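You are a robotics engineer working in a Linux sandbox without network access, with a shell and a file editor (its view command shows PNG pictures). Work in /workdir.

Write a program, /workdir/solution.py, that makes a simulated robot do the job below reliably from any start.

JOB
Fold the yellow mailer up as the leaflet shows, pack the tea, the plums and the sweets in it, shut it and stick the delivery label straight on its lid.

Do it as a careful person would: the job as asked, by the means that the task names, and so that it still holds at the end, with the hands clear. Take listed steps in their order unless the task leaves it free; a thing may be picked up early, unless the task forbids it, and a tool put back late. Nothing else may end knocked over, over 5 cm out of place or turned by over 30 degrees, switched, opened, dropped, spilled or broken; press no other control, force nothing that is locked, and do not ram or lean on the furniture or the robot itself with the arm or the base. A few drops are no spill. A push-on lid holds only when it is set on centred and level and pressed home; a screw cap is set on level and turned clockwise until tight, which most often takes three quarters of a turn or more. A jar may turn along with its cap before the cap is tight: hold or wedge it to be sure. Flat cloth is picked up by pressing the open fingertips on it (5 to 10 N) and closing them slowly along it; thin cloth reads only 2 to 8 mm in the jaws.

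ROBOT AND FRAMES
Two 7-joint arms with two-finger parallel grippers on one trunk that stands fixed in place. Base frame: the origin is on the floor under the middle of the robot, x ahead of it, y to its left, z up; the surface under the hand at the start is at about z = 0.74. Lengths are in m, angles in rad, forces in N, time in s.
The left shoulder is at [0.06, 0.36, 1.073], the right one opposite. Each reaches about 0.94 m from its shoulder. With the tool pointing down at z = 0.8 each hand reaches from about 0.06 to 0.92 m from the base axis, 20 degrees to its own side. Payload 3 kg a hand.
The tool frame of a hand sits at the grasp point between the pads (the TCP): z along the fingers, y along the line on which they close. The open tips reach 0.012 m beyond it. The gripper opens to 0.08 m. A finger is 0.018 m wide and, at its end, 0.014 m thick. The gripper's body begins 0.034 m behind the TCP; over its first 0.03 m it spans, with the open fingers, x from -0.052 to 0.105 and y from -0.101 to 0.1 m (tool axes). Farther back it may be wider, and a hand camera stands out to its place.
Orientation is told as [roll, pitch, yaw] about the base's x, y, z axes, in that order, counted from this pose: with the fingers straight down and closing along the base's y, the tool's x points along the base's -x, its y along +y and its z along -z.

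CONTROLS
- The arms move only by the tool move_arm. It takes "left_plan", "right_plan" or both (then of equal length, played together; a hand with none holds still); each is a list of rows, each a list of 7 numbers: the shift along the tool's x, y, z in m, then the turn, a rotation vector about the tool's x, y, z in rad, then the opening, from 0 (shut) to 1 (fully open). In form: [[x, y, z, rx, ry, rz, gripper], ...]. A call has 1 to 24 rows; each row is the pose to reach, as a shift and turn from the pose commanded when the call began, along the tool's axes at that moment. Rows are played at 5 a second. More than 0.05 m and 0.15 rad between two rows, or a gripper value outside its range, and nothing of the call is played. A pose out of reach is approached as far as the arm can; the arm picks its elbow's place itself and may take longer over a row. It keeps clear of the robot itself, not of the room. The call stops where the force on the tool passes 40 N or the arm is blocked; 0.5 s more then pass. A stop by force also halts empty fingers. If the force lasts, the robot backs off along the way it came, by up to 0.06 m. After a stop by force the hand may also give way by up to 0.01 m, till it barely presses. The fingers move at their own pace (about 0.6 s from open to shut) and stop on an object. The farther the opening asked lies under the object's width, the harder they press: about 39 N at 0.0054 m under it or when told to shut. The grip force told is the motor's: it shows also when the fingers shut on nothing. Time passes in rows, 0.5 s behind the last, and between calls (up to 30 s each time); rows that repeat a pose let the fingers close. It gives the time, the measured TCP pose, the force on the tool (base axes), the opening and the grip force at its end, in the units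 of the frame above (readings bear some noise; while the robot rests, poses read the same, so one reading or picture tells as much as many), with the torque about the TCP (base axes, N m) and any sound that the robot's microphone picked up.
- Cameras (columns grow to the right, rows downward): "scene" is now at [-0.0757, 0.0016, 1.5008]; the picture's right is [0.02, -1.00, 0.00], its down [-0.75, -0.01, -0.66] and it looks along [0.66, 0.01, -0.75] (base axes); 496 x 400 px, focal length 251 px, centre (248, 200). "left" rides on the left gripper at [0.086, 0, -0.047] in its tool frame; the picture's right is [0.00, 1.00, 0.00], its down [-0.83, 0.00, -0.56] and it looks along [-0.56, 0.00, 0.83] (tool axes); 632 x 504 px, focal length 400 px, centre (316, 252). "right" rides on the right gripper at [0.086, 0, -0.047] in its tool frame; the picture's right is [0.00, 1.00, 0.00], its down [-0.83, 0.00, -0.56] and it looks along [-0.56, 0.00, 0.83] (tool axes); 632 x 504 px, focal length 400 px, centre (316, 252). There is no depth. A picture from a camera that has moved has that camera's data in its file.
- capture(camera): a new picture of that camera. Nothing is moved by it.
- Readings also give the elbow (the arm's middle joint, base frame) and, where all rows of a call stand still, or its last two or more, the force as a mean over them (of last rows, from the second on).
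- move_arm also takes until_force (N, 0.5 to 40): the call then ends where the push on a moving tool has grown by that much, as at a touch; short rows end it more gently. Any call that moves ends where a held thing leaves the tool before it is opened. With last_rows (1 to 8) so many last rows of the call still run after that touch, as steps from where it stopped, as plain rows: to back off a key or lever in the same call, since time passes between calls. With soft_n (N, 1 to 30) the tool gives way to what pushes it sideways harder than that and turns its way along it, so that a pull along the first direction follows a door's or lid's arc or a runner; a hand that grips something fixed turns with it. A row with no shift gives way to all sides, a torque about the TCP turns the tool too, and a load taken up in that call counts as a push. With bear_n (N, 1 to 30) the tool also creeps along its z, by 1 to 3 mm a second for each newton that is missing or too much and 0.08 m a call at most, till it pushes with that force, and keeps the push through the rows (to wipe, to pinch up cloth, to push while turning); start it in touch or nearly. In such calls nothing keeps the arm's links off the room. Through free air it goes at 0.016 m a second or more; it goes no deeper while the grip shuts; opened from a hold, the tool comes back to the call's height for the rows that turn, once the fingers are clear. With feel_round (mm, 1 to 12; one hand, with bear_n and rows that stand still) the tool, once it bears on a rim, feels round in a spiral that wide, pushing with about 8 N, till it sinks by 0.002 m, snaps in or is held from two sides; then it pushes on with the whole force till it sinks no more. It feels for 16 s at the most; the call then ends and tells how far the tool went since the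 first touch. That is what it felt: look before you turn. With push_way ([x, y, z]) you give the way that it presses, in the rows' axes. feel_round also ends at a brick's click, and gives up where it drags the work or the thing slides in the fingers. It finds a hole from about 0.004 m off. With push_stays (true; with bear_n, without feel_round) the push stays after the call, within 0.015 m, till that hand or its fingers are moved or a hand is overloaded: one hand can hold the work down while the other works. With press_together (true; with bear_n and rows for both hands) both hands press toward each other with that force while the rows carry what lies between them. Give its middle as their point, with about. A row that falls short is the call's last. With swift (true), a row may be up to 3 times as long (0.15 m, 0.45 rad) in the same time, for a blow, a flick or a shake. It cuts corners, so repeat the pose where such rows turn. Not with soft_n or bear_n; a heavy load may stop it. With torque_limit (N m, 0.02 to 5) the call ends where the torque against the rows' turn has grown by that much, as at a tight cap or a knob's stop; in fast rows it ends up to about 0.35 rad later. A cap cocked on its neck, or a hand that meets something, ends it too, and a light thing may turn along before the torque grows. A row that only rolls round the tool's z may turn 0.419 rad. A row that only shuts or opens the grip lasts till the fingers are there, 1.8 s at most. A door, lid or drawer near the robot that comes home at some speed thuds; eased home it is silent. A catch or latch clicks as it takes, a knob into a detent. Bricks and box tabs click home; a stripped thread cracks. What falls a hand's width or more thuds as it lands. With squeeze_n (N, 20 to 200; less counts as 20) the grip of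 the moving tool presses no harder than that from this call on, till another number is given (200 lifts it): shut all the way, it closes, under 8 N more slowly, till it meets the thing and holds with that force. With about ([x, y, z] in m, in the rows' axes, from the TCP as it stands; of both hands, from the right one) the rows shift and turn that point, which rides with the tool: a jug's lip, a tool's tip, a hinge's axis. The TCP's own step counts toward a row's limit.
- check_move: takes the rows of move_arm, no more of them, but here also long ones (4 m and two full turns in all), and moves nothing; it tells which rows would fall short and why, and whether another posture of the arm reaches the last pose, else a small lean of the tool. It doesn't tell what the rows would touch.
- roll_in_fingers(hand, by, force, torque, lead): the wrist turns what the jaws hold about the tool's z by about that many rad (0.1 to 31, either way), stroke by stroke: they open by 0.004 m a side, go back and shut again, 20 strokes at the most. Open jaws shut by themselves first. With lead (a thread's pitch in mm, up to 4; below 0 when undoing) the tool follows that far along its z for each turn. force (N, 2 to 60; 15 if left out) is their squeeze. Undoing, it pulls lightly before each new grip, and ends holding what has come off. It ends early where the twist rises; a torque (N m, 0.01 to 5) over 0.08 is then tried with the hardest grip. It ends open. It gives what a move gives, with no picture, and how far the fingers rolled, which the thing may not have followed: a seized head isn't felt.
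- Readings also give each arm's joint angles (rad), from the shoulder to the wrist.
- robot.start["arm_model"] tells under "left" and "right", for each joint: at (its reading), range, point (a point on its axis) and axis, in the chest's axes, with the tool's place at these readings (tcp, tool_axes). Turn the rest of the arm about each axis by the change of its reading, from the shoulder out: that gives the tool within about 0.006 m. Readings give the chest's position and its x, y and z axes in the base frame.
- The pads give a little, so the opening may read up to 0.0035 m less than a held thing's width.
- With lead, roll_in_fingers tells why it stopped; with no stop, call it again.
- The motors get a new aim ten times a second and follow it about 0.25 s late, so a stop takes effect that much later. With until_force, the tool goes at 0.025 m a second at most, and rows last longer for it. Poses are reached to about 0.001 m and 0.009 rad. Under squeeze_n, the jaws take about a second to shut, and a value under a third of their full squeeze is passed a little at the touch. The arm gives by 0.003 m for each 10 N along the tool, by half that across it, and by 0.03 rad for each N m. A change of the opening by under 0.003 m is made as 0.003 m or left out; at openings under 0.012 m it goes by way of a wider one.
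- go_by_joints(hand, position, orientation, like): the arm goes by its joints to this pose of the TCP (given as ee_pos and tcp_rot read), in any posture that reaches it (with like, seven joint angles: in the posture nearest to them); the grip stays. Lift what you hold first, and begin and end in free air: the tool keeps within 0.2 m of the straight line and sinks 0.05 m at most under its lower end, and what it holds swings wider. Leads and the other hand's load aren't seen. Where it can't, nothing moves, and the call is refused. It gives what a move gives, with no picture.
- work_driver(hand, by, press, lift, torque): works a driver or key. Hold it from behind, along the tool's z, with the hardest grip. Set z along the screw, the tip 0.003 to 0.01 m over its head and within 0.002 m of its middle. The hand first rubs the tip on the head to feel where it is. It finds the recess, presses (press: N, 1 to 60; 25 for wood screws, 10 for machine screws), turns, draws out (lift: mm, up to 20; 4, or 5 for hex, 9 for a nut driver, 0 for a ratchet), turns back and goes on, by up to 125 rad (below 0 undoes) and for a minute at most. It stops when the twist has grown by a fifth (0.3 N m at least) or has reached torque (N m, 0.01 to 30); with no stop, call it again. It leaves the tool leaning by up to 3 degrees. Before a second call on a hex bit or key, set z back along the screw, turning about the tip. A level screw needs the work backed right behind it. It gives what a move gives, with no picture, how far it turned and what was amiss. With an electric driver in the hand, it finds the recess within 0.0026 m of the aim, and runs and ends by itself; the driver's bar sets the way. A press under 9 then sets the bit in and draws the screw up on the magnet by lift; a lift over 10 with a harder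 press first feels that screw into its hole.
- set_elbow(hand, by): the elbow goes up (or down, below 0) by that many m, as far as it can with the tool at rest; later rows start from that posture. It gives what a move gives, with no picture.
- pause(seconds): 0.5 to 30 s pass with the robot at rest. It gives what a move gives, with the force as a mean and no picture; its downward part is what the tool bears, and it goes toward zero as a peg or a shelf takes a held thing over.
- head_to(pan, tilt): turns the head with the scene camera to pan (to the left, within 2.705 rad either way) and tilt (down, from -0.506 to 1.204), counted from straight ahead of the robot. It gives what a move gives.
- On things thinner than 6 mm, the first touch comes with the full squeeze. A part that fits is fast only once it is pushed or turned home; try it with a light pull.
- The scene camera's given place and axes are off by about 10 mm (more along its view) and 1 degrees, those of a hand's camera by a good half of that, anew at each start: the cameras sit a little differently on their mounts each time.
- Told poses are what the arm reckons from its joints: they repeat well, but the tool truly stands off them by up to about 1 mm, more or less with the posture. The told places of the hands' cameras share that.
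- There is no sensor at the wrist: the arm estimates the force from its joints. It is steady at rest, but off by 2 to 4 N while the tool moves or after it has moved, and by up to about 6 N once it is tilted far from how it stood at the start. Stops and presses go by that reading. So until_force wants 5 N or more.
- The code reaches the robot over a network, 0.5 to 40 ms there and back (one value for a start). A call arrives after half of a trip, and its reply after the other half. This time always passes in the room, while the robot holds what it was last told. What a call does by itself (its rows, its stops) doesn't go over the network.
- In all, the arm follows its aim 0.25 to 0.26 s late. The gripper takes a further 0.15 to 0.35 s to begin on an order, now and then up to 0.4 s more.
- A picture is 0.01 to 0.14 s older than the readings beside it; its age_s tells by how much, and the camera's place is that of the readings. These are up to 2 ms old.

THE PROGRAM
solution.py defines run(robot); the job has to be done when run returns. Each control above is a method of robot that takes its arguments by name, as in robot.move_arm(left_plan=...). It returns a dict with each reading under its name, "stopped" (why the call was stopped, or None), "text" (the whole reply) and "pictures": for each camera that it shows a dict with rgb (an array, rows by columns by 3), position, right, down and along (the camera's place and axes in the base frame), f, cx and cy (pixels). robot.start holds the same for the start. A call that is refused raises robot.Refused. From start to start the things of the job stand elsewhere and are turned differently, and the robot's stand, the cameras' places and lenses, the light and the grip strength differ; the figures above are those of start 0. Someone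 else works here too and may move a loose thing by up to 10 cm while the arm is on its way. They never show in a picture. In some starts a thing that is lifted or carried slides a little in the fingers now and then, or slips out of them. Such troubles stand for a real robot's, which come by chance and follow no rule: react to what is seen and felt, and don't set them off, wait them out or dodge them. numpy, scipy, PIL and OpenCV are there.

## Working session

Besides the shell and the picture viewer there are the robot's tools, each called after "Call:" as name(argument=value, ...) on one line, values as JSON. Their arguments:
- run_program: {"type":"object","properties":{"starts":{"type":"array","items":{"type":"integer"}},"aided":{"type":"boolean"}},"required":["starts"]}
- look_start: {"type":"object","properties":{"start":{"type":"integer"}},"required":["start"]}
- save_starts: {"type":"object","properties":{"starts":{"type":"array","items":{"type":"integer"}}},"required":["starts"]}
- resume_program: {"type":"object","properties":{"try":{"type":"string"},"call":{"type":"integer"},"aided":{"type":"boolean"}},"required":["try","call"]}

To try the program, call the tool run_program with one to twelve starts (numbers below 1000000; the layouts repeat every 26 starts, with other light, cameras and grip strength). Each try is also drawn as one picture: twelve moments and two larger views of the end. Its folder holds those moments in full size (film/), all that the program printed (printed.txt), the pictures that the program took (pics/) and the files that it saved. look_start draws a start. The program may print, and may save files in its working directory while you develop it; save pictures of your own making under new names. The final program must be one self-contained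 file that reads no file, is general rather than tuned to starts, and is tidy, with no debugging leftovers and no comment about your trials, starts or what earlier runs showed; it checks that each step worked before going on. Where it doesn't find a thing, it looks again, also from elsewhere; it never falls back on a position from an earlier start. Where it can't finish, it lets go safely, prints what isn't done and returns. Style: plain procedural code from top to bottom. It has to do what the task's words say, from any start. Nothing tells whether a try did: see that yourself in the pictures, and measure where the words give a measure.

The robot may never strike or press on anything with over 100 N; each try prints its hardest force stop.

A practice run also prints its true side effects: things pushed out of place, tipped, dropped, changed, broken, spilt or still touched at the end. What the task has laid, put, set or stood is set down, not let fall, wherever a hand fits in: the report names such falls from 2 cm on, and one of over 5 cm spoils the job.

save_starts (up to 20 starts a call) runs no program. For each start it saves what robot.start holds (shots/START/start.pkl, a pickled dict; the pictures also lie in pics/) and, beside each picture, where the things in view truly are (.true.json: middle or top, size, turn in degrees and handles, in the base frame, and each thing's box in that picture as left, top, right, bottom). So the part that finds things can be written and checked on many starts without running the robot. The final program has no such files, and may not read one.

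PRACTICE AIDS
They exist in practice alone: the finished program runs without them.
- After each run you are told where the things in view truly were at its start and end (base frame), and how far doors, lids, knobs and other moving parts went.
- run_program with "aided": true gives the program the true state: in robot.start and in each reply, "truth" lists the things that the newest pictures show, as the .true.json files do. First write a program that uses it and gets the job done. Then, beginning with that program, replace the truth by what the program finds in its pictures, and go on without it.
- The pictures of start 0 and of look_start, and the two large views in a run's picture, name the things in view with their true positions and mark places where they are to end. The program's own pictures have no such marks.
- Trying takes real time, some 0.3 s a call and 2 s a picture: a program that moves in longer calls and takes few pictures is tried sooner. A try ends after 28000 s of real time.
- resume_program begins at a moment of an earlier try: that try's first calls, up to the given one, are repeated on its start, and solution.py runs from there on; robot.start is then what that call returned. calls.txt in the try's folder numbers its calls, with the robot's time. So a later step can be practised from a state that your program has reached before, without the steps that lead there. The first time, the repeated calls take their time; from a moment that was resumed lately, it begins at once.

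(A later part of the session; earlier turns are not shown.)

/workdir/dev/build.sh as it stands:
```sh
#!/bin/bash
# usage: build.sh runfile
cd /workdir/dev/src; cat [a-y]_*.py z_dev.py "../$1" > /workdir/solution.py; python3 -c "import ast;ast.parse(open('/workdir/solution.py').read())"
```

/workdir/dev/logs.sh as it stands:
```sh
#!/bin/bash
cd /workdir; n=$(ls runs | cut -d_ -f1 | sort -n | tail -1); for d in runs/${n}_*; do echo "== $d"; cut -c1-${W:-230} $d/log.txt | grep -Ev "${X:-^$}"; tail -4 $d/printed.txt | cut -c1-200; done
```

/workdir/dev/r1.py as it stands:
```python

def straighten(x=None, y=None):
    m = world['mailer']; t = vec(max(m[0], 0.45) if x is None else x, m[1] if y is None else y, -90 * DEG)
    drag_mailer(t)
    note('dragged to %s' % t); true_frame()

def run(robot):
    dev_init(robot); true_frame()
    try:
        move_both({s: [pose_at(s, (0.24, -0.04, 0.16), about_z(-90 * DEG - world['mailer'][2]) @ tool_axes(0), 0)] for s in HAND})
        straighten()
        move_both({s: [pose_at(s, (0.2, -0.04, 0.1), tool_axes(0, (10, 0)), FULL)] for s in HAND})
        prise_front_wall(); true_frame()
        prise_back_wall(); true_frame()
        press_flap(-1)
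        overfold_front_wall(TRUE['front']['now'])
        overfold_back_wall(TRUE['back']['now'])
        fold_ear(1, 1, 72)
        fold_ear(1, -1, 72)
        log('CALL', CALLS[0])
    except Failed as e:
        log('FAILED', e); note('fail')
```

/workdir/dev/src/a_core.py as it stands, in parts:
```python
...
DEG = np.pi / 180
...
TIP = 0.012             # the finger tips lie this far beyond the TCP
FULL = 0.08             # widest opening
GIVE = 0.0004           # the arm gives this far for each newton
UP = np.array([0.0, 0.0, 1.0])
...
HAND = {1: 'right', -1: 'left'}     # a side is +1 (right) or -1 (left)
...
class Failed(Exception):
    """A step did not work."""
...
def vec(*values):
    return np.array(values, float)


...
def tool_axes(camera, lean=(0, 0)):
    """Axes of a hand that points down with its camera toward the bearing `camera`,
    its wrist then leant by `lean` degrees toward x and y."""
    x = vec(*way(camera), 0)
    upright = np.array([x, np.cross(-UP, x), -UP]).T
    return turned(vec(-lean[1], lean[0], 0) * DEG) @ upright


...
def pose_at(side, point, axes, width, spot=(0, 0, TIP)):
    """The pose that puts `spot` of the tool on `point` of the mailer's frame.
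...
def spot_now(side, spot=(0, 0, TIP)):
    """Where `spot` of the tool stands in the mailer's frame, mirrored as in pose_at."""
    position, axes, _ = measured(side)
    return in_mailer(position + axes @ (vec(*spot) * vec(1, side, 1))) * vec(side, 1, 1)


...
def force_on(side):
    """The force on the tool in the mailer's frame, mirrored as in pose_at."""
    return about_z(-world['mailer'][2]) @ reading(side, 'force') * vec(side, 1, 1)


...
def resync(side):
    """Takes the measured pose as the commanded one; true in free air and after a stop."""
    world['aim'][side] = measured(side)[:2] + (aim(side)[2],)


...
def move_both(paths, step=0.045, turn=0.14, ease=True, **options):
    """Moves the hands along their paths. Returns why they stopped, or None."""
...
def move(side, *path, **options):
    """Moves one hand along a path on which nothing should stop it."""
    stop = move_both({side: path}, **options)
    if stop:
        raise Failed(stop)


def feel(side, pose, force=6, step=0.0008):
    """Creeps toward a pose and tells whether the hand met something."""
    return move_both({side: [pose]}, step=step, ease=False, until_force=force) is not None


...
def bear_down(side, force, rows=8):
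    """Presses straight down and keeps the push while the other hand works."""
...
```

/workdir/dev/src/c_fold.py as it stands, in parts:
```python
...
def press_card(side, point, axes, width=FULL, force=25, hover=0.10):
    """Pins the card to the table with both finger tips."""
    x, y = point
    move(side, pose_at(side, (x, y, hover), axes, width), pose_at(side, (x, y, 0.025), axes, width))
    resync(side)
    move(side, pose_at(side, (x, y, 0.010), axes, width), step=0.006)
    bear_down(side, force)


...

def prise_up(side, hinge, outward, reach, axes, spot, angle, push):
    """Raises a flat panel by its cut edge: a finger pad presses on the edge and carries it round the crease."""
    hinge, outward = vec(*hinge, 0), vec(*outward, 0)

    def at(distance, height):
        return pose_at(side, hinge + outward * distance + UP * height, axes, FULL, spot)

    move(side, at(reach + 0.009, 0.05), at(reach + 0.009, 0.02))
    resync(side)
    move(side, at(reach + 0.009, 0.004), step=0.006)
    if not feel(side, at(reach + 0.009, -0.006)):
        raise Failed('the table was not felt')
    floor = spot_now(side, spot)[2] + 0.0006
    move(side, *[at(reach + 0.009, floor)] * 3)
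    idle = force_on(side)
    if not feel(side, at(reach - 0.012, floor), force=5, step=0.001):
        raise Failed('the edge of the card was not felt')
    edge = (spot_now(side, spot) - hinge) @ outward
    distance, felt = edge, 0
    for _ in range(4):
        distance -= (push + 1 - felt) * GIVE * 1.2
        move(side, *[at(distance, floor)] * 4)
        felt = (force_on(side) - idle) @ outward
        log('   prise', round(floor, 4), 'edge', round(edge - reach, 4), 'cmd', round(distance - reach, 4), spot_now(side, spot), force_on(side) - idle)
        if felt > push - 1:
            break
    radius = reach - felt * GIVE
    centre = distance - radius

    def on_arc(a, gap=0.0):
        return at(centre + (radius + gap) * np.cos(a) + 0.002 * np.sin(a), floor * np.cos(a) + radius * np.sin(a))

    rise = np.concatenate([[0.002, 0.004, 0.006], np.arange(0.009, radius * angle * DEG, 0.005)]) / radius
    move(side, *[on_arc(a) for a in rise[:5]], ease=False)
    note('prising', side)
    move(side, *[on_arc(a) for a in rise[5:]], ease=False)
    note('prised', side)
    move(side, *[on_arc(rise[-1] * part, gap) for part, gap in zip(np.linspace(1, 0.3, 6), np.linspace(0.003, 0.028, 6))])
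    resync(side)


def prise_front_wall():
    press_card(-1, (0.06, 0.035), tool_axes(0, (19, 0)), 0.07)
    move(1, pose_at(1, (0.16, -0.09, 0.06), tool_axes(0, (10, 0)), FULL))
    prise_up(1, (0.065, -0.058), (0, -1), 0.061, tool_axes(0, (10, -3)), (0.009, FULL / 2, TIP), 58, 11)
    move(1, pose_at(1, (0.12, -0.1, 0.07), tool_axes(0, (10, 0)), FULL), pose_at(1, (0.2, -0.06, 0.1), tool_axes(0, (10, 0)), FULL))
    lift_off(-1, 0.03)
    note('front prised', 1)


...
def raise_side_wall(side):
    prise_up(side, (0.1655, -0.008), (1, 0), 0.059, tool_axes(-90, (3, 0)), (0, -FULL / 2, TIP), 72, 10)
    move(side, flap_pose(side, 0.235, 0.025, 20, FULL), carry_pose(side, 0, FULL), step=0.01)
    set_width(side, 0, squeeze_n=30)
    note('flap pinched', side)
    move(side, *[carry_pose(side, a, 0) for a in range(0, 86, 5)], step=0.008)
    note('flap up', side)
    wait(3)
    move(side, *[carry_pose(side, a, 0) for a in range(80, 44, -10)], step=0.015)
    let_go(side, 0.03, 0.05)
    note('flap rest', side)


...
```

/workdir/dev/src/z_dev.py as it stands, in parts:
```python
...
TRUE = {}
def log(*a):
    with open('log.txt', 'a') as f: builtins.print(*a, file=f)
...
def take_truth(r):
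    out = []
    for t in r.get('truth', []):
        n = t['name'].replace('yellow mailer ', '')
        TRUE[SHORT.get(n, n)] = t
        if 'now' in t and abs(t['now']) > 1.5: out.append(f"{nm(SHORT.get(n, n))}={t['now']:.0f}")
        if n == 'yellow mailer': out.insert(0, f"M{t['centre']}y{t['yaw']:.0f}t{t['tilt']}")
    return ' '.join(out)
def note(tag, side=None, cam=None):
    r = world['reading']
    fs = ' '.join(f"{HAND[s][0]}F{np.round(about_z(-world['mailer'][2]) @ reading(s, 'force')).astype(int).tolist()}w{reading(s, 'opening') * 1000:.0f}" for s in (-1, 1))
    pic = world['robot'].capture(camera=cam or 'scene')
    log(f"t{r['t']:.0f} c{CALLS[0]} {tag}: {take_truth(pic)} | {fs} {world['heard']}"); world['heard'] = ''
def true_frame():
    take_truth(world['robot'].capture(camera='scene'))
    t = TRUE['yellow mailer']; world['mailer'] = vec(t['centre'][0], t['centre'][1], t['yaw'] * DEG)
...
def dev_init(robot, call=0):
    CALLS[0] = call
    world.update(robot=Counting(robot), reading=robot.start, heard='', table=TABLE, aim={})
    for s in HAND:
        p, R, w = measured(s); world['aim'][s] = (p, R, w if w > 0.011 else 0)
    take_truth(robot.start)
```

Call:
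run_program(starts=[22,2], aided=true)

```text
start 22: the program ran to its end; ended at 51 s after 38 calls; force stops 1, the hardest at 40 N; side effects: order box is still touched; picture: runs/035_start22/film.png
truly, at the start (base frame, m): yellow mailer middle [0.46, 0.097, 0.741], turned -97.0 degrees; tea middle [0.634, 0.433, 0.752], turned 60.0 degrees; yellow mailer inside top [0.463, 0.096, 0.743], turned -97.0 degrees; plums middle [0.319, 0.364, 0.751], turned 56.0 degrees; sweets middle [0.55, 0.552, 0.749], turned 24.0 degrees; delivery label middle [0.541, -0.235, 0.815], turned -77.0 degrees; yellow mailer left inner wall middle [0.485, 0.291, 0.741], turned to 0.0 degrees (shut 90.0, open 0.0); yellow mailer left wall top middle [0.48, 0.258, 0.741], turned to 0.0 degrees (shut 90.0, open 0.0); yellow mailer left front ear middle [0.389, 0.227, 0.741], turned to -0.0 degrees (shut 90.0, open 0.0); yellow mailer back wall middle [0.547, 0.085, 0.741], turned to -0.0 degrees (shut 90.0, open 0.0); yellow mailer right back ear middle [0.53, -0.034, 0.741], turned to 0.0 degrees (shut 90.0, open 0.0); yellow mailer left outer wall middle [0.476, 0.225, 0.741], turned to -0.0 degrees (shut 90.0, open 0.0); yellow mailer right lid wing middle [0.619, -0.034, 0.741], turned to 0.0 degrees (shut 90.0, open 0.0); yellow mailer lid middle [0.633, 0.074, 0.741], turned to -0.0 degrees (shut 90.0, open 0.0); yellow mailer right outer wall middle [0.443, -0.031, 0.741], turned to -0.0 degrees (shut 90.0, open 0.0); yellow mailer right wall top middle [0.439, -0.065, 0.741], turned to 0.0 degrees (shut 90.0, open 0.0)
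truly, at the end (base frame, m): yellow mailer middle [0.464, 0.097, 0.741], turned -89.0 degrees; tea middle [0.634, 0.433, 0.752], turned 60.0 degrees; yellow mailer inside top [0.468, 0.097, 0.743], turned -89.0 degrees; plums middle [0.319, 0.364, 0.751], turned 56.0 degrees; sweets middle [0.55, 0.552, 0.749], turned 24.0 degrees; yellow mailer left outer wall middle [0.462, 0.226, 0.742], turned to 0.0 degrees (shut 90.0, open 0.0); yellow mailer front wall middle [0.377, 0.095, 0.742], turned to 1.2 degrees (shut 90.0, open 0.0); yellow mailer left front ear middle [0.376, 0.216, 0.742], turned to 0.0 degrees (shut 90.0, open 0.0); yellow mailer left wall top middle [0.462, 0.26, 0.742], turned to 0.0 degrees (shut 90.0, open 0.0); yellow mailer back wall middle [0.552, 0.098, 0.741], turned to -0.0 degrees (shut 90.0, open 0.0); yellow mailer left back ear middle [0.549, 0.218, 0.742], turned to 0.0 degrees (shut 90.0, open 0.0); yellow mailer right inner wall middle [0.467, -0.099, 0.742], turned to -0.0 degrees (shut 90.0, open 0.0); yellow mailer right wall top middle [0.467, -0.066, 0.742], turned to 0.0 degrees (shut 90.0, open 0.0); yellow mailer right front ear middle [0.379, -0.025, 0.742], turned to 0.0 degrees (shut 90.0, open 0.0); yellow mailer left inner wall middle [0.461, 0.293, 0.742], turned to 0.0 degrees (shut 90.0, open 0.0); yellow mailer right outer wall middle [0.466, -0.032, 0.742], turned to 0.0 degrees (shut 90.0, open 0.0)
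truly, parts that move: yellow mailer left inner wall turns from 90 (shut) to 0 (open) degrees: 0 at the start, 0 to 0 on the way, 0 at the end; yellow mailer left wall top turns from 90 (shut) to 0 (open) degrees: 0 at the start, 0 to 0 on the way, 0 at the end; yellow mailer left front ear turns from 90 (shut) to 0 (open) degrees: -0 at the start, -0 to -0 on the way, 0 at the end; yellow mailer back wall turns from 90 (shut) to 0 (open) degrees: -0 at the start, -0 to -0 on the way, -0 at the end; yellow mailer right back ear turns from 90 (shut) to 0 (open) degrees: 0 at the start, 0 to 0 on the way, 0 at the end; yellow mailer left outer wall turns from 90 (shut) to 0 (open) degrees: -0 at the start, -0 to -0 on the way, 0 at the end; yellow mailer right lid wing turns from 90 (shut) to 0 (open) degrees: 0 at the start, 0 to 0 on the way, 0 at the end; yellow mailer lid turns from 90 (shut) to 0 (open) degrees: -0 at the start, -0 to -0 on the way, -0 at the end

start 2: the program ran to its end; ended at 82 s after 57 calls; force stops 1, the hardest at 40 N; side effects: order box front is still touched; order box left inner is still touched; picture: runs/035_start2/film.png
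truly, at the start (base frame, m): yellow mailer middle [0.528, -0.043, 0.741], turned -104.0 degrees; tea middle [0.733, 0.33, 0.752], turned -66.0 degrees; yellow mailer inside top [0.532, -0.044, 0.743], turned -104.0 degrees; plums middle [0.501, 0.236, 0.751], turned 81.0 degrees; sweets middle [0.589, 0.349, 0.749], turned -41.0 degrees; delivery label middle [0.684, -0.313, 0.815], turned -88.0 degrees; label feeder middle [0.726, -0.312, 0.777], turned -88.0 degrees; yellow mailer right lid wing middle [0.672, -0.191, 0.741], turned to 0.0 degrees (shut 90.0, open 0.0); yellow mailer right back ear middle [0.584, -0.18, 0.741], turned to 0.0 degrees (shut 90.0, open 0.0); yellow mailer lid middle [0.698, -0.084, 0.741], turned to -0.0 degrees (shut 90.0, open 0.0); yellow mailer left inner wall middle [0.575, 0.148, 0.741], turned to 0.0 degrees (shut 90.0, open 0.0); yellow mailer back wall middle [0.614, -0.064, 0.741], turned to -0.0 degrees (shut 90.0, open 0.0); yellow mailer right outer wall middle [0.498, -0.168, 0.741], turned to -0.0 degrees (shut 90.0, open 0.0); yellow mailer right wall top middle [0.49, -0.201, 0.741], turned to 0.0 degrees (shut 90.0, open 0.0); yellow mailer right inner wall middle [0.482, -0.233, 0.741], turned to 0.0 degrees (shut 90.0, open 0.0); yellow mailer tuck flap middle [0.778, -0.104, 0.741], turned to -0.0 degrees (shut 90.0, open 0.0)
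truly, at the end (base frame, m): yellow mailer middle [0.533, -0.044, 0.742], turned -89.0 degrees; tea middle [0.733, 0.33, 0.752], turned -66.0 degrees; yellow mailer inside top [0.537, -0.044, 0.743], turned -89.0 degrees; plums middle [0.501, 0.236, 0.751], turned 81.0 degrees; sweets middle [0.589, 0.349, 0.749], turned -41.0 degrees; yellow mailer left inner wall middle [0.53, 0.152, 0.741], turned to 0.1 degrees (shut 90.0, open 0.0); yellow mailer left wall top middle [0.531, 0.118, 0.742], turned to -0.2 degrees (shut 90.0, open 0.0); yellow mailer front wall middle [0.446, -0.046, 0.742], turned to -0.0 degrees (shut 90.0, open 0.0); yellow mailer left outer wall middle [0.531, 0.085, 0.742], turned to 0.0 degrees (shut 90.0, open 0.0); yellow mailer right front ear middle [0.449, -0.166, 0.742], turned to 0.0 degrees (shut 90.0, open 0.0); yellow mailer left back ear middle [0.618, 0.077, 0.742], turned to 0.0 degrees (shut 90.0, open 0.0); yellow mailer left front ear middle [0.445, 0.075, 0.742], turned to 0.0 degrees (shut 90.0, open 0.0); yellow mailer left lid wing middle [0.707, 0.068, 0.742], turned to 0.0 degrees (shut 90.0, open 0.0); yellow mailer back wall middle [0.622, -0.043, 0.742], turned to -0.0 degrees (shut 90.0, open 0.0); yellow mailer lid middle [0.708, -0.042, 0.741], turned to 0.0 degrees (shut 90.0, open 0.0); yellow mailer tuck flap middle [0.791, -0.04, 0.741], turned to 0.0 degrees (shut 90.0, open 0.0)
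truly, parts that move: yellow mailer right lid wing turns from 90 (shut) to 0 (open) degrees: 0 at the start, 0 to 0 on the way, 0 at the end; yellow mailer right back ear turns from 90 (shut) to 0 (open) degrees: 0 at the start, 0 to 0 on the way, 0 at the end; yellow mailer lid turns from 90 (shut) to 0 (open) degrees: -0 at the start, -0 to -0 on the way, 0 at the end; yellow mailer left inner wall turns from 90 (shut) to 0 (open) degrees: 0 at the start, 0 to 0.2 on the way, 0.1 at the end; yellow mailer back wall turns from 90 (shut) to 0 (open) degrees: -0 at the start, -0 to -0 on the way, -0 at the end; yellow mailer right outer wall turns from 90 (shut) to 0 (open) degrees: -0 at the start, -0 to -0 on the way, 0 at the end; yellow mailer right wall top turns from 90 (shut) to 0 (open) degrees: 0 at the start, 0 to 0 on the way, 0 at the end; yellow mailer right inner wall turns from 90 (shut) to 0 (open) degrees: 0 at the start, 0 to 0 on the way, -0 at the end
```

```bash
cd /workdir; W=200 dev/logs.sh
```

```text
== runs/035_start2
t17 c10 dragged to [ 0.528  -0.043  -1.5708]: M[0.529, -0.044, 0.742]y-90t0 | lF[0, -1, -2]w0 rF[0, 0, 1]w0 
   prise 0.0019 edge -0.0018 cmd -0.0076 [ 0.0661 -0.1141  0.0012] [ 5.2 -7.  -0.3]
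   prise 0.0019 edge -0.0018 cmd -0.01 [ 0.0662 -0.1132  0.0011] [ 5.  -9.5 -0.1]
   prise 0.0019 edge -0.0018 cmd -0.0112 [ 0.0665 -0.1115  0.001 ] [  5.7 -10.4   0.4]
t40 c26 prising: M[0.535, -0.044, 0.741]y-89t0 | lF[-3, 1, 24]w70 rF[0, 1, 0]w80 
t42 c28 prised: M[0.535, -0.044, 0.741]y-89t0 | lF[-3, 0, 25]w70 rF[-1, -1, 0]w80 
t46 c32 front prised: M[0.533, -0.044, 0.742]y-89t0 | lF[-1, -1, -3]w70 rF[-1, -1, 1]w80 
   prise 0.0171 edge 0.0083 cmd 0.0049 [0.1097 0.2257 0.0209] [ 0.4889  5.0922 -0.2   ]
t63 c45 prising: M[0.533, -0.045, 0.741]y-89t0 | lF[-5, -6, 24]w56 rF[0, 0, 0]w80 
t68 c47 prised: M[0.533, -0.045, 0.741]y-89t0 | lF[-5, -6, 24]w56 rF[0, 0, 1]w80 
t75 c51 back prised: M[0.533, -0.044, 0.742]y-89t0 | lF[-2, 1, -1]w56 rF[-1, -1, 2]w80 
   STOP 56 stopped in row 10 (right hand): the force on the tool passed its limit at 40 N (the readings are from after the stop); the commanded pose is now the m
FAILED stopped in row 10 (right hand): the force on the tool passed its limit at 40 N (the readings are from after the stop); the commanded pose is now the measured one
t82 c57 fail: M[0.533, -0.044, 0.742]y-89t0 | lF[-1, 0, 1]w80 rF[-1, 0, 2]w50 
== runs/035_start22
t16 c10 dragged to [ 0.46    0.097  -1.5708]: M[0.46, 0.096, 0.742]y-91t0 | lF[0, 3, -2]w0 rF[3, 0, 0]w0 
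   prise 0.0011 edge -0.002 cmd -0.0078 [ 0.0658 -0.1147  0.0005] [ 1.6202 -6.8728  2.1   ]
   prise 0.0011 edge -0.002 cmd -0.0103 [ 0.0657 -0.1136  0.0006] [ 2.7567 -8.9533  3.3   ]
   prise 0.0011 edge -0.002 cmd -0.0117 [ 0.0662 -0.1117  0.0007] [ 1.8586 -9.0689  2.3   ]
   prise 0.0011 edge -0.002 cmd -0.0131 [ 0.0662 -0.1115  0.0007] [  3.0933 -11.0477   3.1   ]
t40 c27 prising: M[0.466, 0.097, 0.741]y-89t0 | lF[-1, 5, 24]w70 rF[1, 1, 0]w80 
t42 c29 prised: M[0.466, 0.097, 0.741]y-89t0 | lF[-1, 5, 24]w70 rF[2, -1, 0]w80 
t47 c33 front prised: M[0.464, 0.097, 0.742]y-89t0 | lF[0, 2, 0]w70 rF[1, 2, 0]w80 
   STOP 37 stopped in row 2 (left hand): the force on the tool passed its limit at 40 N (the readings are from after the stop); the commanded pose is now the mea
FAILED stopped in row 2 (left hand): the force on the tool passed its limit at 40 N (the readings are from after the stop); the commanded pose is now the measured one
t50 c38 fail: M[0.464, 0.097, 0.741]y-89t0 | lF[1, 3, 0]w56 rF[1, 2, 0]w80 
```

```bash
cd /workdir/dev; python3 - <<'E'
s=open('src/c_fold.py').read()
s=s.replace("""    move(side, pose_at(side, (x, y, 0.010), axes, width), step=0.006)
    bear_down(side, force)""","""    move(side, pose_at(side, (x, y, 0.012), axes, width), step=0.005)
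    if not feel(side, pose_at(side, (x, y, -0.003), axes, width), step=0.001):
        raise Failed('the card was not felt')
    bear_down(side, force)""")
open('src/c_fold.py','w').write(s)
E
cat > r2.py <<'E'

def run(robot):
    dev_init(robot); true_frame()
    move_both({s: [pose_at(s, (0.2, -0.04, 0.1), tool_axes(0, (10, 0)), FULL)] for s in HAND})
    press_card(-1, (0.07, 0.035), tool_axes(0, (19, 0)), 0.07)
    move(1, pose_at(1, (0.16, -0.09, 0.05), tool_axes(0, (0, 0)), FULL))
    for lean, tilt, dzs in [(0, -3, (-0.001, 0, 0.0005, 0.001, 0.0015)), (10, -3, (-0.001, 0.0003)), (18, -3, (-0.001, 0.0003)), (0, -2, (-0.001, 0.0005))]:
        axes, spot = tool_axes(0, (lean, tilt)), (0.009 * (lean > 0), FULL / 2, TIP)
        at = lambda y, z: pose_at(1, (0.07, y, z), axes, FULL, spot)
        true_frame()
        move(1, at(-0.126, 0.012)); resync(1); move(1, at(-0.126, 0.004), step=0.004)
        feel(1, at(-0.126, -0.004)); z0 = spot_now(1, spot)[2]; log('lean', lean, tilt, 'touch', round(z0, 4), force_on(1))
        for dz in dzs:
            true_frame(); z = z0 + dz
            move(1, at(-0.124, z0 + 0.003), at(-0.124, z), step=0.002)
            move(1, at(-0.111, z), at(-0.111, z), at(-0.111, z), step=0.0015, ease=False); out = [force_on(1), spot_now(1, spot)[1:]]
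            for h in (0.004, 0.010):
                move(1, at(-0.111 + h * h / 0.11, z0 + h), step=0.002, ease=False)
                take_truth(robot.capture(camera='right')); out += [TRUE['front']['now'], force_on(1)[1:].round()]
            log('  ', dz, *out)
            move(1, at(-0.115, z0 + 0.006), at(-0.126, z0 + 0.006), step=0.004)
E
./build.sh r2.py
```

```text
(no output)
```

Call:
run_program(starts=[7], aided=true)

```text
start 7: the program crashed; ended at 106 s after 98 calls; force stops 1, the hardest at 40 N; side effects: order box is still touched; order box back is still touched; picture: runs/036_start7/film.png
truly, at the start (base frame, m): yellow mailer middle [0.483, -0.07, 0.741], turned -92.0 degrees; tea middle [0.6, 0.191, 0.752], turned 150.0 degrees; yellow mailer inside top [0.487, -0.07, 0.743], turned -92.0 degrees; plums middle [0.604, 0.305, 0.751], turned 93.0 degrees; sweets middle [0.434, 0.243, 0.749], turned 127.0 degrees; delivery label middle [0.54, -0.504, 0.815], turned -68.0 degrees; yellow mailer right lid wing middle [0.654, -0.186, 0.741], turned to 0.0 degrees (shut 90.0, open 0.0); yellow mailer right back ear middle [0.565, -0.193, 0.741], turned to 0.0 degrees (shut 90.0, open 0.0); yellow mailer lid middle [0.657, -0.076, 0.741], turned to -0.0 degrees (shut 90.0, open 0.0); yellow mailer back wall middle [0.571, -0.073, 0.741], turned to -0.0 degrees (shut 90.0, open 0.0); yellow mailer right outer wall middle [0.478, -0.199, 0.741], turned to -0.0 degrees (shut 90.0, open 0.0); yellow mailer tuck flap middle [0.74, -0.08, 0.741], turned to -0.0 degrees (shut 90.0, open 0.0); yellow mailer right inner wall middle [0.475, -0.266, 0.741], turned to 0.0 degrees (shut 90.0, open 0.0); yellow mailer left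 inner wall middle [0.491, 0.126, 0.741], turned to 0.0 degrees (shut 90.0, open 0.0); yellow mailer left lid wing middle [0.662, 0.033, 0.741], turned to 0.0 degrees (shut 90.0, open 0.0); yellow mailer left wall top middle [0.489, 0.093, 0.741], turned to 0.0 degrees (shut 90.0, open 0.0)
truly, at the end (base frame, m): yellow mailer middle [0.507, -0.067, 0.741], turned -81.0 degrees; tea middle [0.6, 0.191, 0.752], turned 150.0 degrees; yellow mailer inside top [0.511, -0.067, 0.743], turned -81.0 degrees; plums middle [0.604, 0.305, 0.751], turned 93.0 degrees; sweets middle [0.434, 0.243, 0.749], turned 127.0 degrees; delivery label middle [0.54, -0.504, 0.815], turned -68.0 degrees; yellow mailer right front ear middle [0.44, -0.2, 0.742], turned to 0.0 degrees (shut 90.0, open 0.0); yellow mailer left outer wall middle [0.487, 0.06, 0.742], turned to 0.0 degrees (shut 90.0, open 0.0); yellow mailer front wall middle [0.42, -0.081, 0.742], turned to 0.8 degrees (shut 90.0, open 0.0); yellow mailer left back ear middle [0.574, 0.065, 0.742], turned to 0.0 degrees (shut 90.0, open 0.0); yellow mailer back wall middle [0.594, -0.053, 0.741], turned to -0.0 degrees (shut 90.0, open 0.0); yellow mailer right outer wall middle [0.527, -0.195, 0.742], turned to 0.0 degrees (shut 90.0, open 0.0); yellow mailer left wall top middle [0.481, 0.094, 0.742], turned to -0.0 degrees (shut 90.0, open 0.0); yellow mailer left front ear middle [0.402, 0.038, 0.742], turned to 0.0 degrees (shut 90.0, open 0.0); yellow mailer left inner wall middle [0.476, 0.126, 0.742], turned to -0.0 degrees (shut 90.0, open 0.0); yellow mailer left lid wing middle [0.663, 0.068, 0.742], turned to 0.0 degrees (shut 90.0, open 0.0)
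truly, parts that move: yellow mailer right lid wing turns from 90 (shut) to 0 (open) degrees: 0 at the start, 0 to 0 on the way, 0 at the end; yellow mailer right back ear turns from 90 (shut) to 0 (open) degrees: 0 at the start, 0 to 0 on the way, 0 at the end; yellow mailer lid turns from 90 (shut) to 0 (open) degrees: -0 at the start, -0 to -0 on the way, 0 at the end; yellow mailer back wall turns from 90 (shut) to 0 (open) degrees: -0 at the start, -0 to -0 on the way, -0 at the end; yellow mailer right outer wall turns from 90 (shut) to 0 (open) degrees: -0 at the start, -0 to -0 on the way, 0 at the end; yellow mailer tuck flap turns from 90 (shut) to 0 (open) degrees: -0 at the start, -0 to -0 on the way, -0 at the end; yellow mailer right inner wall turns from 90 (shut) to 0 (open) degrees: 0 at the start, 0 to 0 on the way, -0 at the end; yellow mailer left inner wall turns from 90 (shut) to 0 (open) degrees: 0 at the start, 0 to 0 on the way, -0 at the end
Traceback (most recent call last):
  File "solution.py", line 611, in run
    move(1, at(-0.111, z), at(-0.111, z), at(-0.111, z), step=0.0015, ease=False); out = [force_on(1), spot_now(1, spot)[1:]]
    ~~~~^^^^^^^^^^^^^^^^^^^^^^^^^^^^^^^^^^^^^^^^^^^^^^^^^^^^^^^^^^^^^^^^^^^^^^^^^
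  File "solution.py", line 177, in move
    raise Failed(stop)
<run_path>.Failed: stopped in row 10 (left hand): the force on the tool passed its limit at 40 N (the readings are from after the stop); the commanded pose is now the measured one
```

```bash
cd /workdir; W=200 dev/logs.sh
```

```text
== runs/036_start7
lean 0 -3 touch 0.001 [-0.9972  2.7669 -0.6   ]
   -0.001 [ 1.5238 -9.2525  1.2   ] [-0.1142  0.001 ] 2.8 [-7. -3.] 7.6 [-7. -1.]
   0 [  3.0985 -11.3477   4.3   ] [-0.1151  0.0008] 2.5 [-9. -4.] 7.8 [-7. -4.]
   0.0005 [  1.2 -10.3   1.4] [-0.1146  0.0007] 2.3 [-8. -3.] 8.1 [-7. -3.]
   0.001 [  2.7215 -10.2491   0.6   ] [-0.1145  0.0012] 2.5 [-9. -3.] 7.6 [-7. -4.]
   0.0015 [  4.2993 -11.5571   1.2   ] [-0.1148  0.0014] 2.3 [-11.  -0.] 0.6 [ 1. -1.]
lean 10 -3 touch 0.0007 [0.2023 2.8929 2.8   ]
   -0.001 [  3.4239 -16.9802   4.8   ] [-0.1175  0.0007] 2.2 [-10.  -2.] 1.2 [-1. -3.]
   0.0003 [  2.259  -12.0427   0.4   ] [-0.1163  0.0005] 2.9 [-9. -2.] 8.0 [-8. -2.]
lean 18 -3 touch 0.0008 [-0.5761  2.1721 -0.9   ]
   -0.001 [  3.7971 -14.5768   5.6   ] [-0.1171  0.0005] 2.8 [-10.  -2.] 8.1 [-8. -4.]
   0.0003 [  5.1475 -11.4124   0.4   ] [-0.1148  0.0008] 3.3 [-10.  -1.] 8.4 [-10.  -4.]
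lean 0 -2 touch 0.0008 [0.3233 0.8634 1.3   ]
   STOP 80 stopped in row 10 (left hand): the force on the tool passed its limit at 40 N (the readings are from after the stop); the commanded pose is now the me
    ~~~~^^^^^^^^^^^^^^^^^^^^^^^^^^^^^^^^^^^^^^^^^^^^^^^^^^^^^^^^^^^^^^^^^^^^^^^^^
  File "solution.py", line 177, in move
    raise Failed(stop)
<run_path>.Failed: stopped in row 10 (left hand): the force on the tool passed its limit at 40 N (the readings are from after the stop); the commanded pose is now the measured one
```

```bash
cd /workdir/dev
python3 - <<'E'
s=open('src/c_fold.py').read()
a=s.index('def prise_up'); b=s.index('def prise_front_wall')
s=s[:a]+'''def prise_up(side, hinge, outward, reach, axes, spot, angle, push):
    """Raises a flat panel by its cut edge: a finger pad presses on the edge and carries it round the crease."""
    hinge, outward = vec(*hinge, 0), vec(*outward, 0)

    def at(distance, height):
        return pose_at(side, hinge + outward * distance + UP * height, axes, FULL, spot)

    def on_arc(rise, gap=0.0):
        a = rise / radius
        return at(distance - radius + (radius + gap) * np.cos(a) + 0.002 * np.sin(a), floor * np.cos(a) + radius * np.sin(a))

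    def pushing():
        return (force_on(side) - idle) @ outward

    edge = reach
    move(side, at(edge + 0.009, 0.05), at(edge + 0.009, 0.02))
    for _ in range(5):
        resync(side)
        move(side, at(edge + 0.009, 0.005), step=0.006)
        if not feel(side, at(edge + 0.009, -0.006)):
            raise Failed('the table was not felt')
        floor = spot_now(side, spot)[2] + 0.0003
        move(side, *[at(edge + 0.008, floor)] * 3)
        idle = force_on(side)
        if not feel(side, at(edge - 0.014, floor), force=5, step=0.001):
            raise Failed('the edge of the card was not felt')
        distance = edge = (spot_now(side, spot) - hinge) @ outward
        for _ in range(3):
            distance -= (push - pushing()) * GIVE * 1.25
            move(side, *[at(distance, floor)] * 4)
            log('   prise', round(floor, 4), 'edge', round(edge - reach, 4), 'cmd', round(distance - reach, 4), spot_now(side, spot), force_on(side) - idle)
            if pushing() > push - 1.5:
                break
        radius = reach - pushing() * GIVE
        move(side, *[on_arc(rise) for rise in np.linspace(0.002, 0.016, 8)], on_arc(0.016), on_arc(0.016), ease=False)
        note('prising %s' % (force_on(side) - idle).round(), side)
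        if pushing() > 2.5:
            break
        move(side, at(edge + 0.009, 0.02), step=0.01)
    else:
        raise Failed('the card kept slipping off the finger')
    top = radius * angle * DEG
    move(side, *[on_arc(rise) for rise in np.arange(0.019, top, 0.004)], on_arc(top), ease=False)
    note('prised', side)
    move(side, *[on_arc(top * part, gap) for part, gap in zip(np.linspace(1, 0.3, 6), np.linspace(0.003, 0.028, 6))])
    resync(side)


'''+s[b:]
s=s.replace("press_card(-1, (0.06, 0.035), tool_axes(0, (19, 0)), 0.07)","press_card(-1, (0.04, 0.035), tool_axes(0, (19, 0)), 0.07)").replace("prise_up(1, (0.065, -0.058), (0, -1), 0.061, tool_axes(0, (10, -3)), (0.009, FULL / 2, TIP), 58, 11)","prise_up(1, (0.055, -0.058), (0, -1), 0.061, tool_axes(0, (10, -3)), (0.009, FULL / 2, TIP), 58, 9)").replace("TIP), 72, 10)","TIP), 72, 8)")
open('src/c_fold.py','w').write(s)
E
./build.sh r1.py
```

```text
(no output)
```

Call:
run_program(starts=[7,13], aided=true)

```text
start 7: the program ran to its end; ended at 95 s after 69 calls; force stops 0; side effects: order box is still touched; order box back is still touched; picture: runs/037_start7/film.png
truly, at the start (base frame, m): yellow mailer middle [0.483, -0.07, 0.741], turned -92.0 degrees; tea middle [0.6, 0.191, 0.752], turned 150.0 degrees; yellow mailer inside top [0.487, -0.07, 0.743], turned -92.0 degrees; plums middle [0.604, 0.305, 0.751], turned 93.0 degrees; sweets middle [0.434, 0.243, 0.749], turned 127.0 degrees; delivery label middle [0.54, -0.504, 0.815], turned -68.0 degrees; yellow mailer right lid wing middle [0.654, -0.186, 0.741], turned to 0.0 degrees (shut 90.0, open 0.0); yellow mailer right back ear middle [0.565, -0.193, 0.741], turned to 0.0 degrees (shut 90.0, open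 0.0); yellow mailer lid middle [0.657, -0.076, 0.741], turned to -0.0 degrees (shut 90.0, open 0.0); yellow mailer back wall middle [0.571, -0.073, 0.741], turned to -0.0 degrees (shut 90.0, open 0.0); yellow mailer right outer wall middle [0.478, -0.199, 0.741], turned to -0.0 degrees (shut 90.0, open 0.0); yellow mailer tuck flap middle [0.74, -0.08, 0.741], turned to -0.0 degrees (shut 90.0, open 0.0); yellow mailer right inner wall middle [0.475, -0.266, 0.741], turned to 0.0 degrees (shut 90.0, open 0.0); yellow mailer left inner wall middle [0.491, 0.126, 0.741], turned to 0.0 degrees (shut 90.0, open 0.0); yellow mailer left lid wing middle [0.662, 0.033, 0.741], turned to 0.0 degrees (shut 90.0, open 0.0); yellow mailer left wall top middle [0.489, 0.093, 0.741], turned to 0.0 degrees (shut 90.0, open 0.0)
truly, at the end (base frame, m): yellow mailer middle [0.487, -0.07, 0.741], turned -90.0 degrees; tea middle [0.6, 0.191, 0.752], turned 150.0 degrees; yellow mailer inside top [0.491, -0.07, 0.743], turned -90.0 degrees; plums middle [0.604, 0.305, 0.751], turned 93.0 degrees; sweets middle [0.434, 0.243, 0.749], turned 127.0 degrees; delivery label middle [0.54, -0.504, 0.815], turned -68.0 degrees; yellow mailer front wall middle [0.4, -0.071, 0.742], turned to 1.1 degrees (shut 90.0, open 0.0); yellow mailer back wall middle [0.575, -0.07, 0.741], turned to -0.0 degrees (shut 90.0, open 0.0); yellow mailer right front ear middle [0.401, -0.191, 0.742], turned to 0.0 degrees (shut 90.0, open 0.0); yellow mailer left outer wall middle [0.487, 0.059, 0.742], turned to 0.0 degrees (shut 90.0, open 0.0); yellow mailer left back ear middle [0.574, 0.05, 0.742], turned to 0.0 degrees (shut 90.0, open 0.0); yellow mailer left wall top middle [0.487, 0.092, 0.742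], turned to 0.0 degrees (shut 90.0, open 0.0); yellow mailer left front ear middle [0.4, 0.05, 0.742], turned to 0.0 degrees (shut 90.0, open 0.0); yellow mailer right outer wall middle [0.487, -0.199, 0.741], turned to -0.0 degrees (shut 90.0, open 0.0); yellow mailer lid middle [0.662, -0.07, 0.741], turned to 0.0 degrees (shut 90.0, open 0.0); yellow mailer left lid wing middle [0.662, 0.039, 0.742], turned to 0.0 degrees (shut 90.0, open 0.0)
truly, parts that move: yellow mailer right lid wing turns from 90 (shut) to 0 (open) degrees: 0 at the start, 0 to 0 on the way, 0 at the end; yellow mailer right back ear turns from 90 (shut) to 0 (open) degrees: 0 at the start, 0 to 0 on the way, 0 at the end; yellow mailer lid turns from 90 (shut) to 0 (open) degrees: -0 at the start, -0 to -0 on the way, 0 at the end; yellow mailer back wall turns from 90 (shut) to 0 (open) degrees: -0 at the start, -0 to -0 on the way, -0 at the end; yellow mailer right outer wall turns from 90 (shut) to 0 (open) degrees: -0 at the start, -0 to -0 on the way, -0 at the end; yellow mailer tuck flap turns from 90 (shut) to 0 (open) degrees: -0 at the start, -0 to -0 on the way, -0 at the end; yellow mailer right inner wall turns from 90 (shut) to 0 (open) degrees: 0 at the start, 0 to 0 on the way, 0 at the end; yellow mailer left inner wall turns from 90 (shut) to 0 (open) degrees: 0 at the start, 0 to 0 on the way, -0 at the end

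start 13: the program ran to its end; ended at 103 s after 67 calls; force stops 0; side effects: order box is still touched; order box back is still touched; picture: runs/037_start13/film.png
truly, at the start (base frame, m): yellow mailer middle [0.51, 0.083, 0.741], turned -41.0 degrees; tea middle [0.64, 0.419, 0.752], turned 91.0 degrees; yellow mailer inside top [0.512, 0.086, 0.743], turned -41.0 degrees; plums middle [0.429, 0.463, 0.751], turned -69.0 degrees; sweets middle [0.723, 0.489, 0.749], turned -166.0 degrees; delivery label middle [0.455, -0.315, 0.815], turned -72.0 degrees; yellow mailer front wall middle [0.452, 0.017, 0.741], turned to 0.0 degrees (shut 90.0, open 0.0); yellow mailer right front ear middle [0.543, -0.062, 0.741], turned to -0.0 degrees (shut 90.0, open 0.0); yellow mailer right outer wall middle [0.607, -0.002, 0.741], turned to -0.0 degrees (shut 90.0, open 0.0); yellow mailer right wall top middle [0.632, -0.025, 0.741], turned to 0.0 degrees (shut 90.0, open 0.0); yellow mailer back wall middle [0.568, 0.149, 0.741], turned to -0.0 degrees (shut 90.0, open 0.0); yellow mailer right back ear middle [0.657, 0.068, 0.741], turned to 0.0 degrees (shut 90.0, open 0.0); yellow mailer right inner wall middle [0.657, -0.047, 0.741], turned to 0.0 degrees (shut 90.0, open 0.0); yellow mailer left front ear middle [0.362, 0.097, 0.741], turned to -0.0 degrees (shut 90.0, open 0.0); yellow mailer left outer wall middle [0.413, 0.168, 0.741], turned to -0.0 degrees (shut 90.0, open 0.0); yellow mailer left back ear middle [0.477, 0.228, 0.741], turned to 0.0 degrees (shut 90.0, open 0.0)
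truly, at the end (base frame, m): yellow mailer middle [0.518, 0.089, 0.741], turned -88.0 degrees; tea middle [0.64, 0.419, 0.752], turned 91.0 degrees; yellow mailer inside top [0.522, 0.09, 0.743], turned -88.0 degrees; plums middle [0.429, 0.463, 0.751], turned -69.0 degrees; sweets middle [0.723, 0.489, 0.749], turned -166.0 degrees; delivery label middle [0.455, -0.315, 0.815], turned -72.0 degrees; yellow mailer front wall middle [0.431, 0.086, 0.742], turned to 1.2 degrees (shut 90.0, open 0.0); yellow mailer back wall middle [0.606, 0.093, 0.741], turned to -0.0 degrees (shut 90.0, open 0.0); yellow mailer right front ear middle [0.436, -0.034, 0.742], turned to 0.0 degrees (shut 90.0, open 0.0); yellow mailer left outer wall middle [0.514, 0.218, 0.742], turned to 0.0 degrees (shut 90.0, open 0.0); yellow mailer left back ear middle [0.6, 0.213, 0.742], turned to 0.0 degrees (shut 90.0, open 0.0); yellow mailer left wall top middle [0.512, 0.252, 0.742], turned to -0.0 degrees (shut 90.0, open 0.0); yellow mailer right outer wall middle [0.523, -0.039, 0.741], turned to -0.0 degrees (shut 90.0, open 0.0); yellow mailer left front ear middle [0.427, 0.207, 0.742], turned to 0.0 degrees (shut 90.0, open 0.0); yellow mailer lid middle [0.693, 0.096, 0.741], turned to 0.0 degrees (shut 90.0, open 0.0); yellow mailer left lid wing middle [0.689, 0.205, 0.742], turned to 0.0 degrees (shut 90.0, open 0.0)
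truly, parts that move: yellow mailer front wall turns from 90 (shut) to 0 (open) degrees: 0 at the start, 0 to 1.3 on the way, 1.2 at the end; yellow mailer right front ear turns from 90 (shut) to 0 (open) degrees: -0 at the start, -0 to -0 on the way, 0 at the end; yellow mailer right outer wall turns from 90 (shut) to 0 (open) degrees: -0 at the start, -0 to -0 on the way, -0 at the end; yellow mailer right wall top turns from 90 (shut) to 0 (open) degrees: 0 at the start, 0 to 0 on the way, 0 at the end; yellow mailer back wall turns from 90 (shut) to 0 (open) degrees: -0 at the start, -0 to -0 on the way, -0 at the end; yellow mailer right back ear turns from 90 (shut) to 0 (open) degrees: 0 at the start, 0 to 0 on the way, 0 at the end; yellow mailer right inner wall turns from 90 (shut) to 0 (open) degrees: 0 at the start, 0 to 0 on the way, 0 at the end; yellow mailer left front ear turns from 90 (shut) to 0 (open) degrees: -0 at the start, -0 to -0 on the way, 0 at the end
```

```bash
cd /workdir; W=200 dev/logs.sh
```

```text
== runs/037_start13
t21 c10 dragged to [ 0.51    0.083  -1.5708]: M[0.515, 0.09, 0.741]y-89t0 | lF[1, 1, -1]w0 rF[-1, 1, 2]w0 
   prise 0.001 edge 0.0069 cmd 0.0025 [ 0.0548 -0.1213  0.0008] [-0.7348 -1.9875  0.8   ]
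   prise 0.001 edge 0.0069 cmd -0.0011 [ 0.0551 -0.1181  0.0012] [-0.6889 -5.0888  0.3   ]
   prise 0.001 edge 0.0069 cmd -0.003 [ 0.0551 -0.1179  0.0012] [ 0.1778 -7.0042  0.5   ]
t46 c27 prising [-0. -2.  1.]: M[0.516, 0.09, 0.741]y-89t0 | lF[-1, -4, 24]w70 rF[1, -1, 2]w80 
   prise 0.0011 edge -0.0018 cmd -0.0062 [ 0.0552 -0.1162  0.0007] [ 1.0672 -7.6198 -0.3   ]
t60 c35 prising [ 1. -1. -1.]: M[0.517, 0.09, 0.741]y-88t0 | lF[-2, -4, 24]w70 rF[1, -1, 2]w80 
   prise 0.0012 edge 0.0035 cmd -0.0004 [ 0.055  -0.1187  0.0008] [-0.1139 -0.7981 -0.3   ]
   prise 0.0012 edge 0.0035 cmd -0.0045 [ 0.0551 -0.1154  0.0013] [-0.7523 -2.9873 -1.1   ]
   prise 0.0012 edge 0.0035 cmd -0.0075 [ 0.0555 -0.1147  0.0006] [ 1.3636 -7.825  -0.6   ]
t74 c45 prising [ 2. -0. -1.]: M[0.518, 0.089, 0.741]y-88t0 | lF[-2, -2, 26]w70 rF[2, -1, 0]w80 
   prise 0.0014 edge 0.0105 cmd 0.0062 [ 0.0552 -0.1254  0.0013] [ 1.3841 -0.9243 -0.7   ]
   prise 0.0014 edge 0.0105 cmd 0.0021 [ 0.0549 -0.1218  0.0015] [ 0.5982 -0.1105 -0.6   ]
   prise 0.0014 edge 0.0105 cmd -0.0023 [ 0.055  -0.1168  0.0015] [ 0.3947 -0.3069  0.3   ]
t87 c55 prising [ 1. -1.  1.]: M[0.518, 0.089, 0.741]y-88t0 | lF[-2, -2, 26]w70 rF[0, 0, 2]w80 
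   prise 0.001 edge 0.0148 cmd 0.0099 [ 0.0546 -0.1283  0.0012] [1.712  0.6702 2.2   ]
   prise 0.001 edge 0.0148 cmd 0.0051 [ 0.0554 -0.1235  0.0008] [ 1.3911 -0.5244  2.7   ]
   prise 0.001 edge 0.0148 cmd 0.0009 [ 0.055  -0.1198  0.001 ] [2.5014 0.0564 1.8   ]
t101 c65 prising [ 1. -0.  3.]: M[0.518, 0.089, 0.741]y-88t0 | lF[-2, -2, 26]w70 rF[0, 0, 2]w80 
FAILED the card kept slipping off the finger
t102 c67 fail: M[0.518, 0.089, 0.741]y-88t0 | lF[-2, -2, 26]w70 rF[0, 1, 0]w80 
== runs/037_start7
t15 c10 dragged to [ 0.483  -0.07   -1.5708]: M[0.483, -0.07, 0.742]y-91t0 | lF[0, 0, -1]w0 rF[0, 1, -2]w0 
   prise 0.0014 edge 0.0056 cmd -0.0003 [ 0.0557 -0.1189  0.0013] [1.0946 0.3192 1.9   ]
   prise 0.0014 edge 0.0056 cmd -0.0049 [ 0.0557 -0.1152  0.0011] [ 0.6523 -2.9891  1.    ]
   prise 0.0014 edge 0.0056 cmd -0.0079 [ 0.056  -0.1138  0.0009] [ 2.5904 -5.1556  3.6   ]
t40 c27 prising [1. 2. 1.]: M[0.487, -0.07, 0.741]y-90t0 | lF[-4, -5, 24]w70 rF[1, 1, -1]w80 
   prise 0.0016 edge 0.0091 cmd 0.0044 [ 0.0551 -0.1229  0.0016] [-0.0982 -0.1017  0.8   ]
   prise 0.0016 edge 0.0091 cmd -0.0001 [ 0.0554 -0.1192  0.0017] [ 0.1262 -1.498  -0.3   ]
   prise 0.0016 edge 0.0091 cmd -0.0038 [ 0.0555 -0.1154  0.0015] [-0.9754 -1.4172 -1.2   ]
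t54 c37 prising [-1.  1. -0.]: M[0.487, -0.07, 0.741]y-90t0 | lF[-4, -5, 24]w70 rF[-1, 1, -1]w80 
   prise 0.001 edge 0.0106 cmd 0.0056 [ 0.0553 -0.1247  0.0011] [-1.1806 -1.1208  0.1   ]
   prise 0.001 edge 0.0106 cmd 0.0016 [ 0.0557 -0.1207  0.0013] [-1.5963 -0.2279  0.4   ]
   prise 0.001 edge 0.0106 cmd -0.0027 [ 0.0554 -0.1164  0.001 ] [-1.7596 -2.3311  0.6   ]
t67 c47 prising [-1. -0. -2.]: M[0.487, -0.07, 0.741]y-90t0 | lF[-4, -4, 24]w70 rF[0, 0, -2]w80 
   prise 0.0013 edge 0.0159 cmd 0.012 [ 0.055  -0.131   0.0014] [-0.7789 -1.2138 -1.7   ]
   prise 0.0013 edge 0.0159 cmd 0.0081 [ 0.0555 -0.1269  0.0011] [ 0.2244 -1.3963  0.    ]
   prise 0.0013 edge 0.0159 cmd 0.0043 [ 0.0558 -0.1231  0.0015] [ 0.4174 -0.9929 -1.8   ]
t81 c57 prising [ 2.  1. -2.]: M[0.487, -0.07, 0.741]y-90t0 | lF[-3, -3, 24]w70 rF[1, 2, -1]w80 
   prise 0.0011 edge 0.0232 cmd 0.0181 [ 0.0558 -0.1369  0.0008] [ 2.0398 -2.2647  1.5   ]
   prise 0.0011 edge 0.0232 cmd 0.0147 [ 0.0552 -0.1332  0.0009] [ 1.4347 -1.9753  0.9   ]
   prise 0.0011 edge 0.0232 cmd 0.0112 [ 0.0559 -0.1301  0.0011] [ 2.2416 -2.3612  2.7   ]
t94 c67 prising [ 1.  0. -2.]: M[0.487, -0.07, 0.741]y-90t0 | lF[-4, -4, 26]w70 rF[0, 1, -2]w80 
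FAILED the card kept slipping off the finger
t96 c69 fail: M[0.487, -0.07, 0.741]y-90t0 | lF[-4, -4, 26]w70 rF[0, 4, -1]w80 
```

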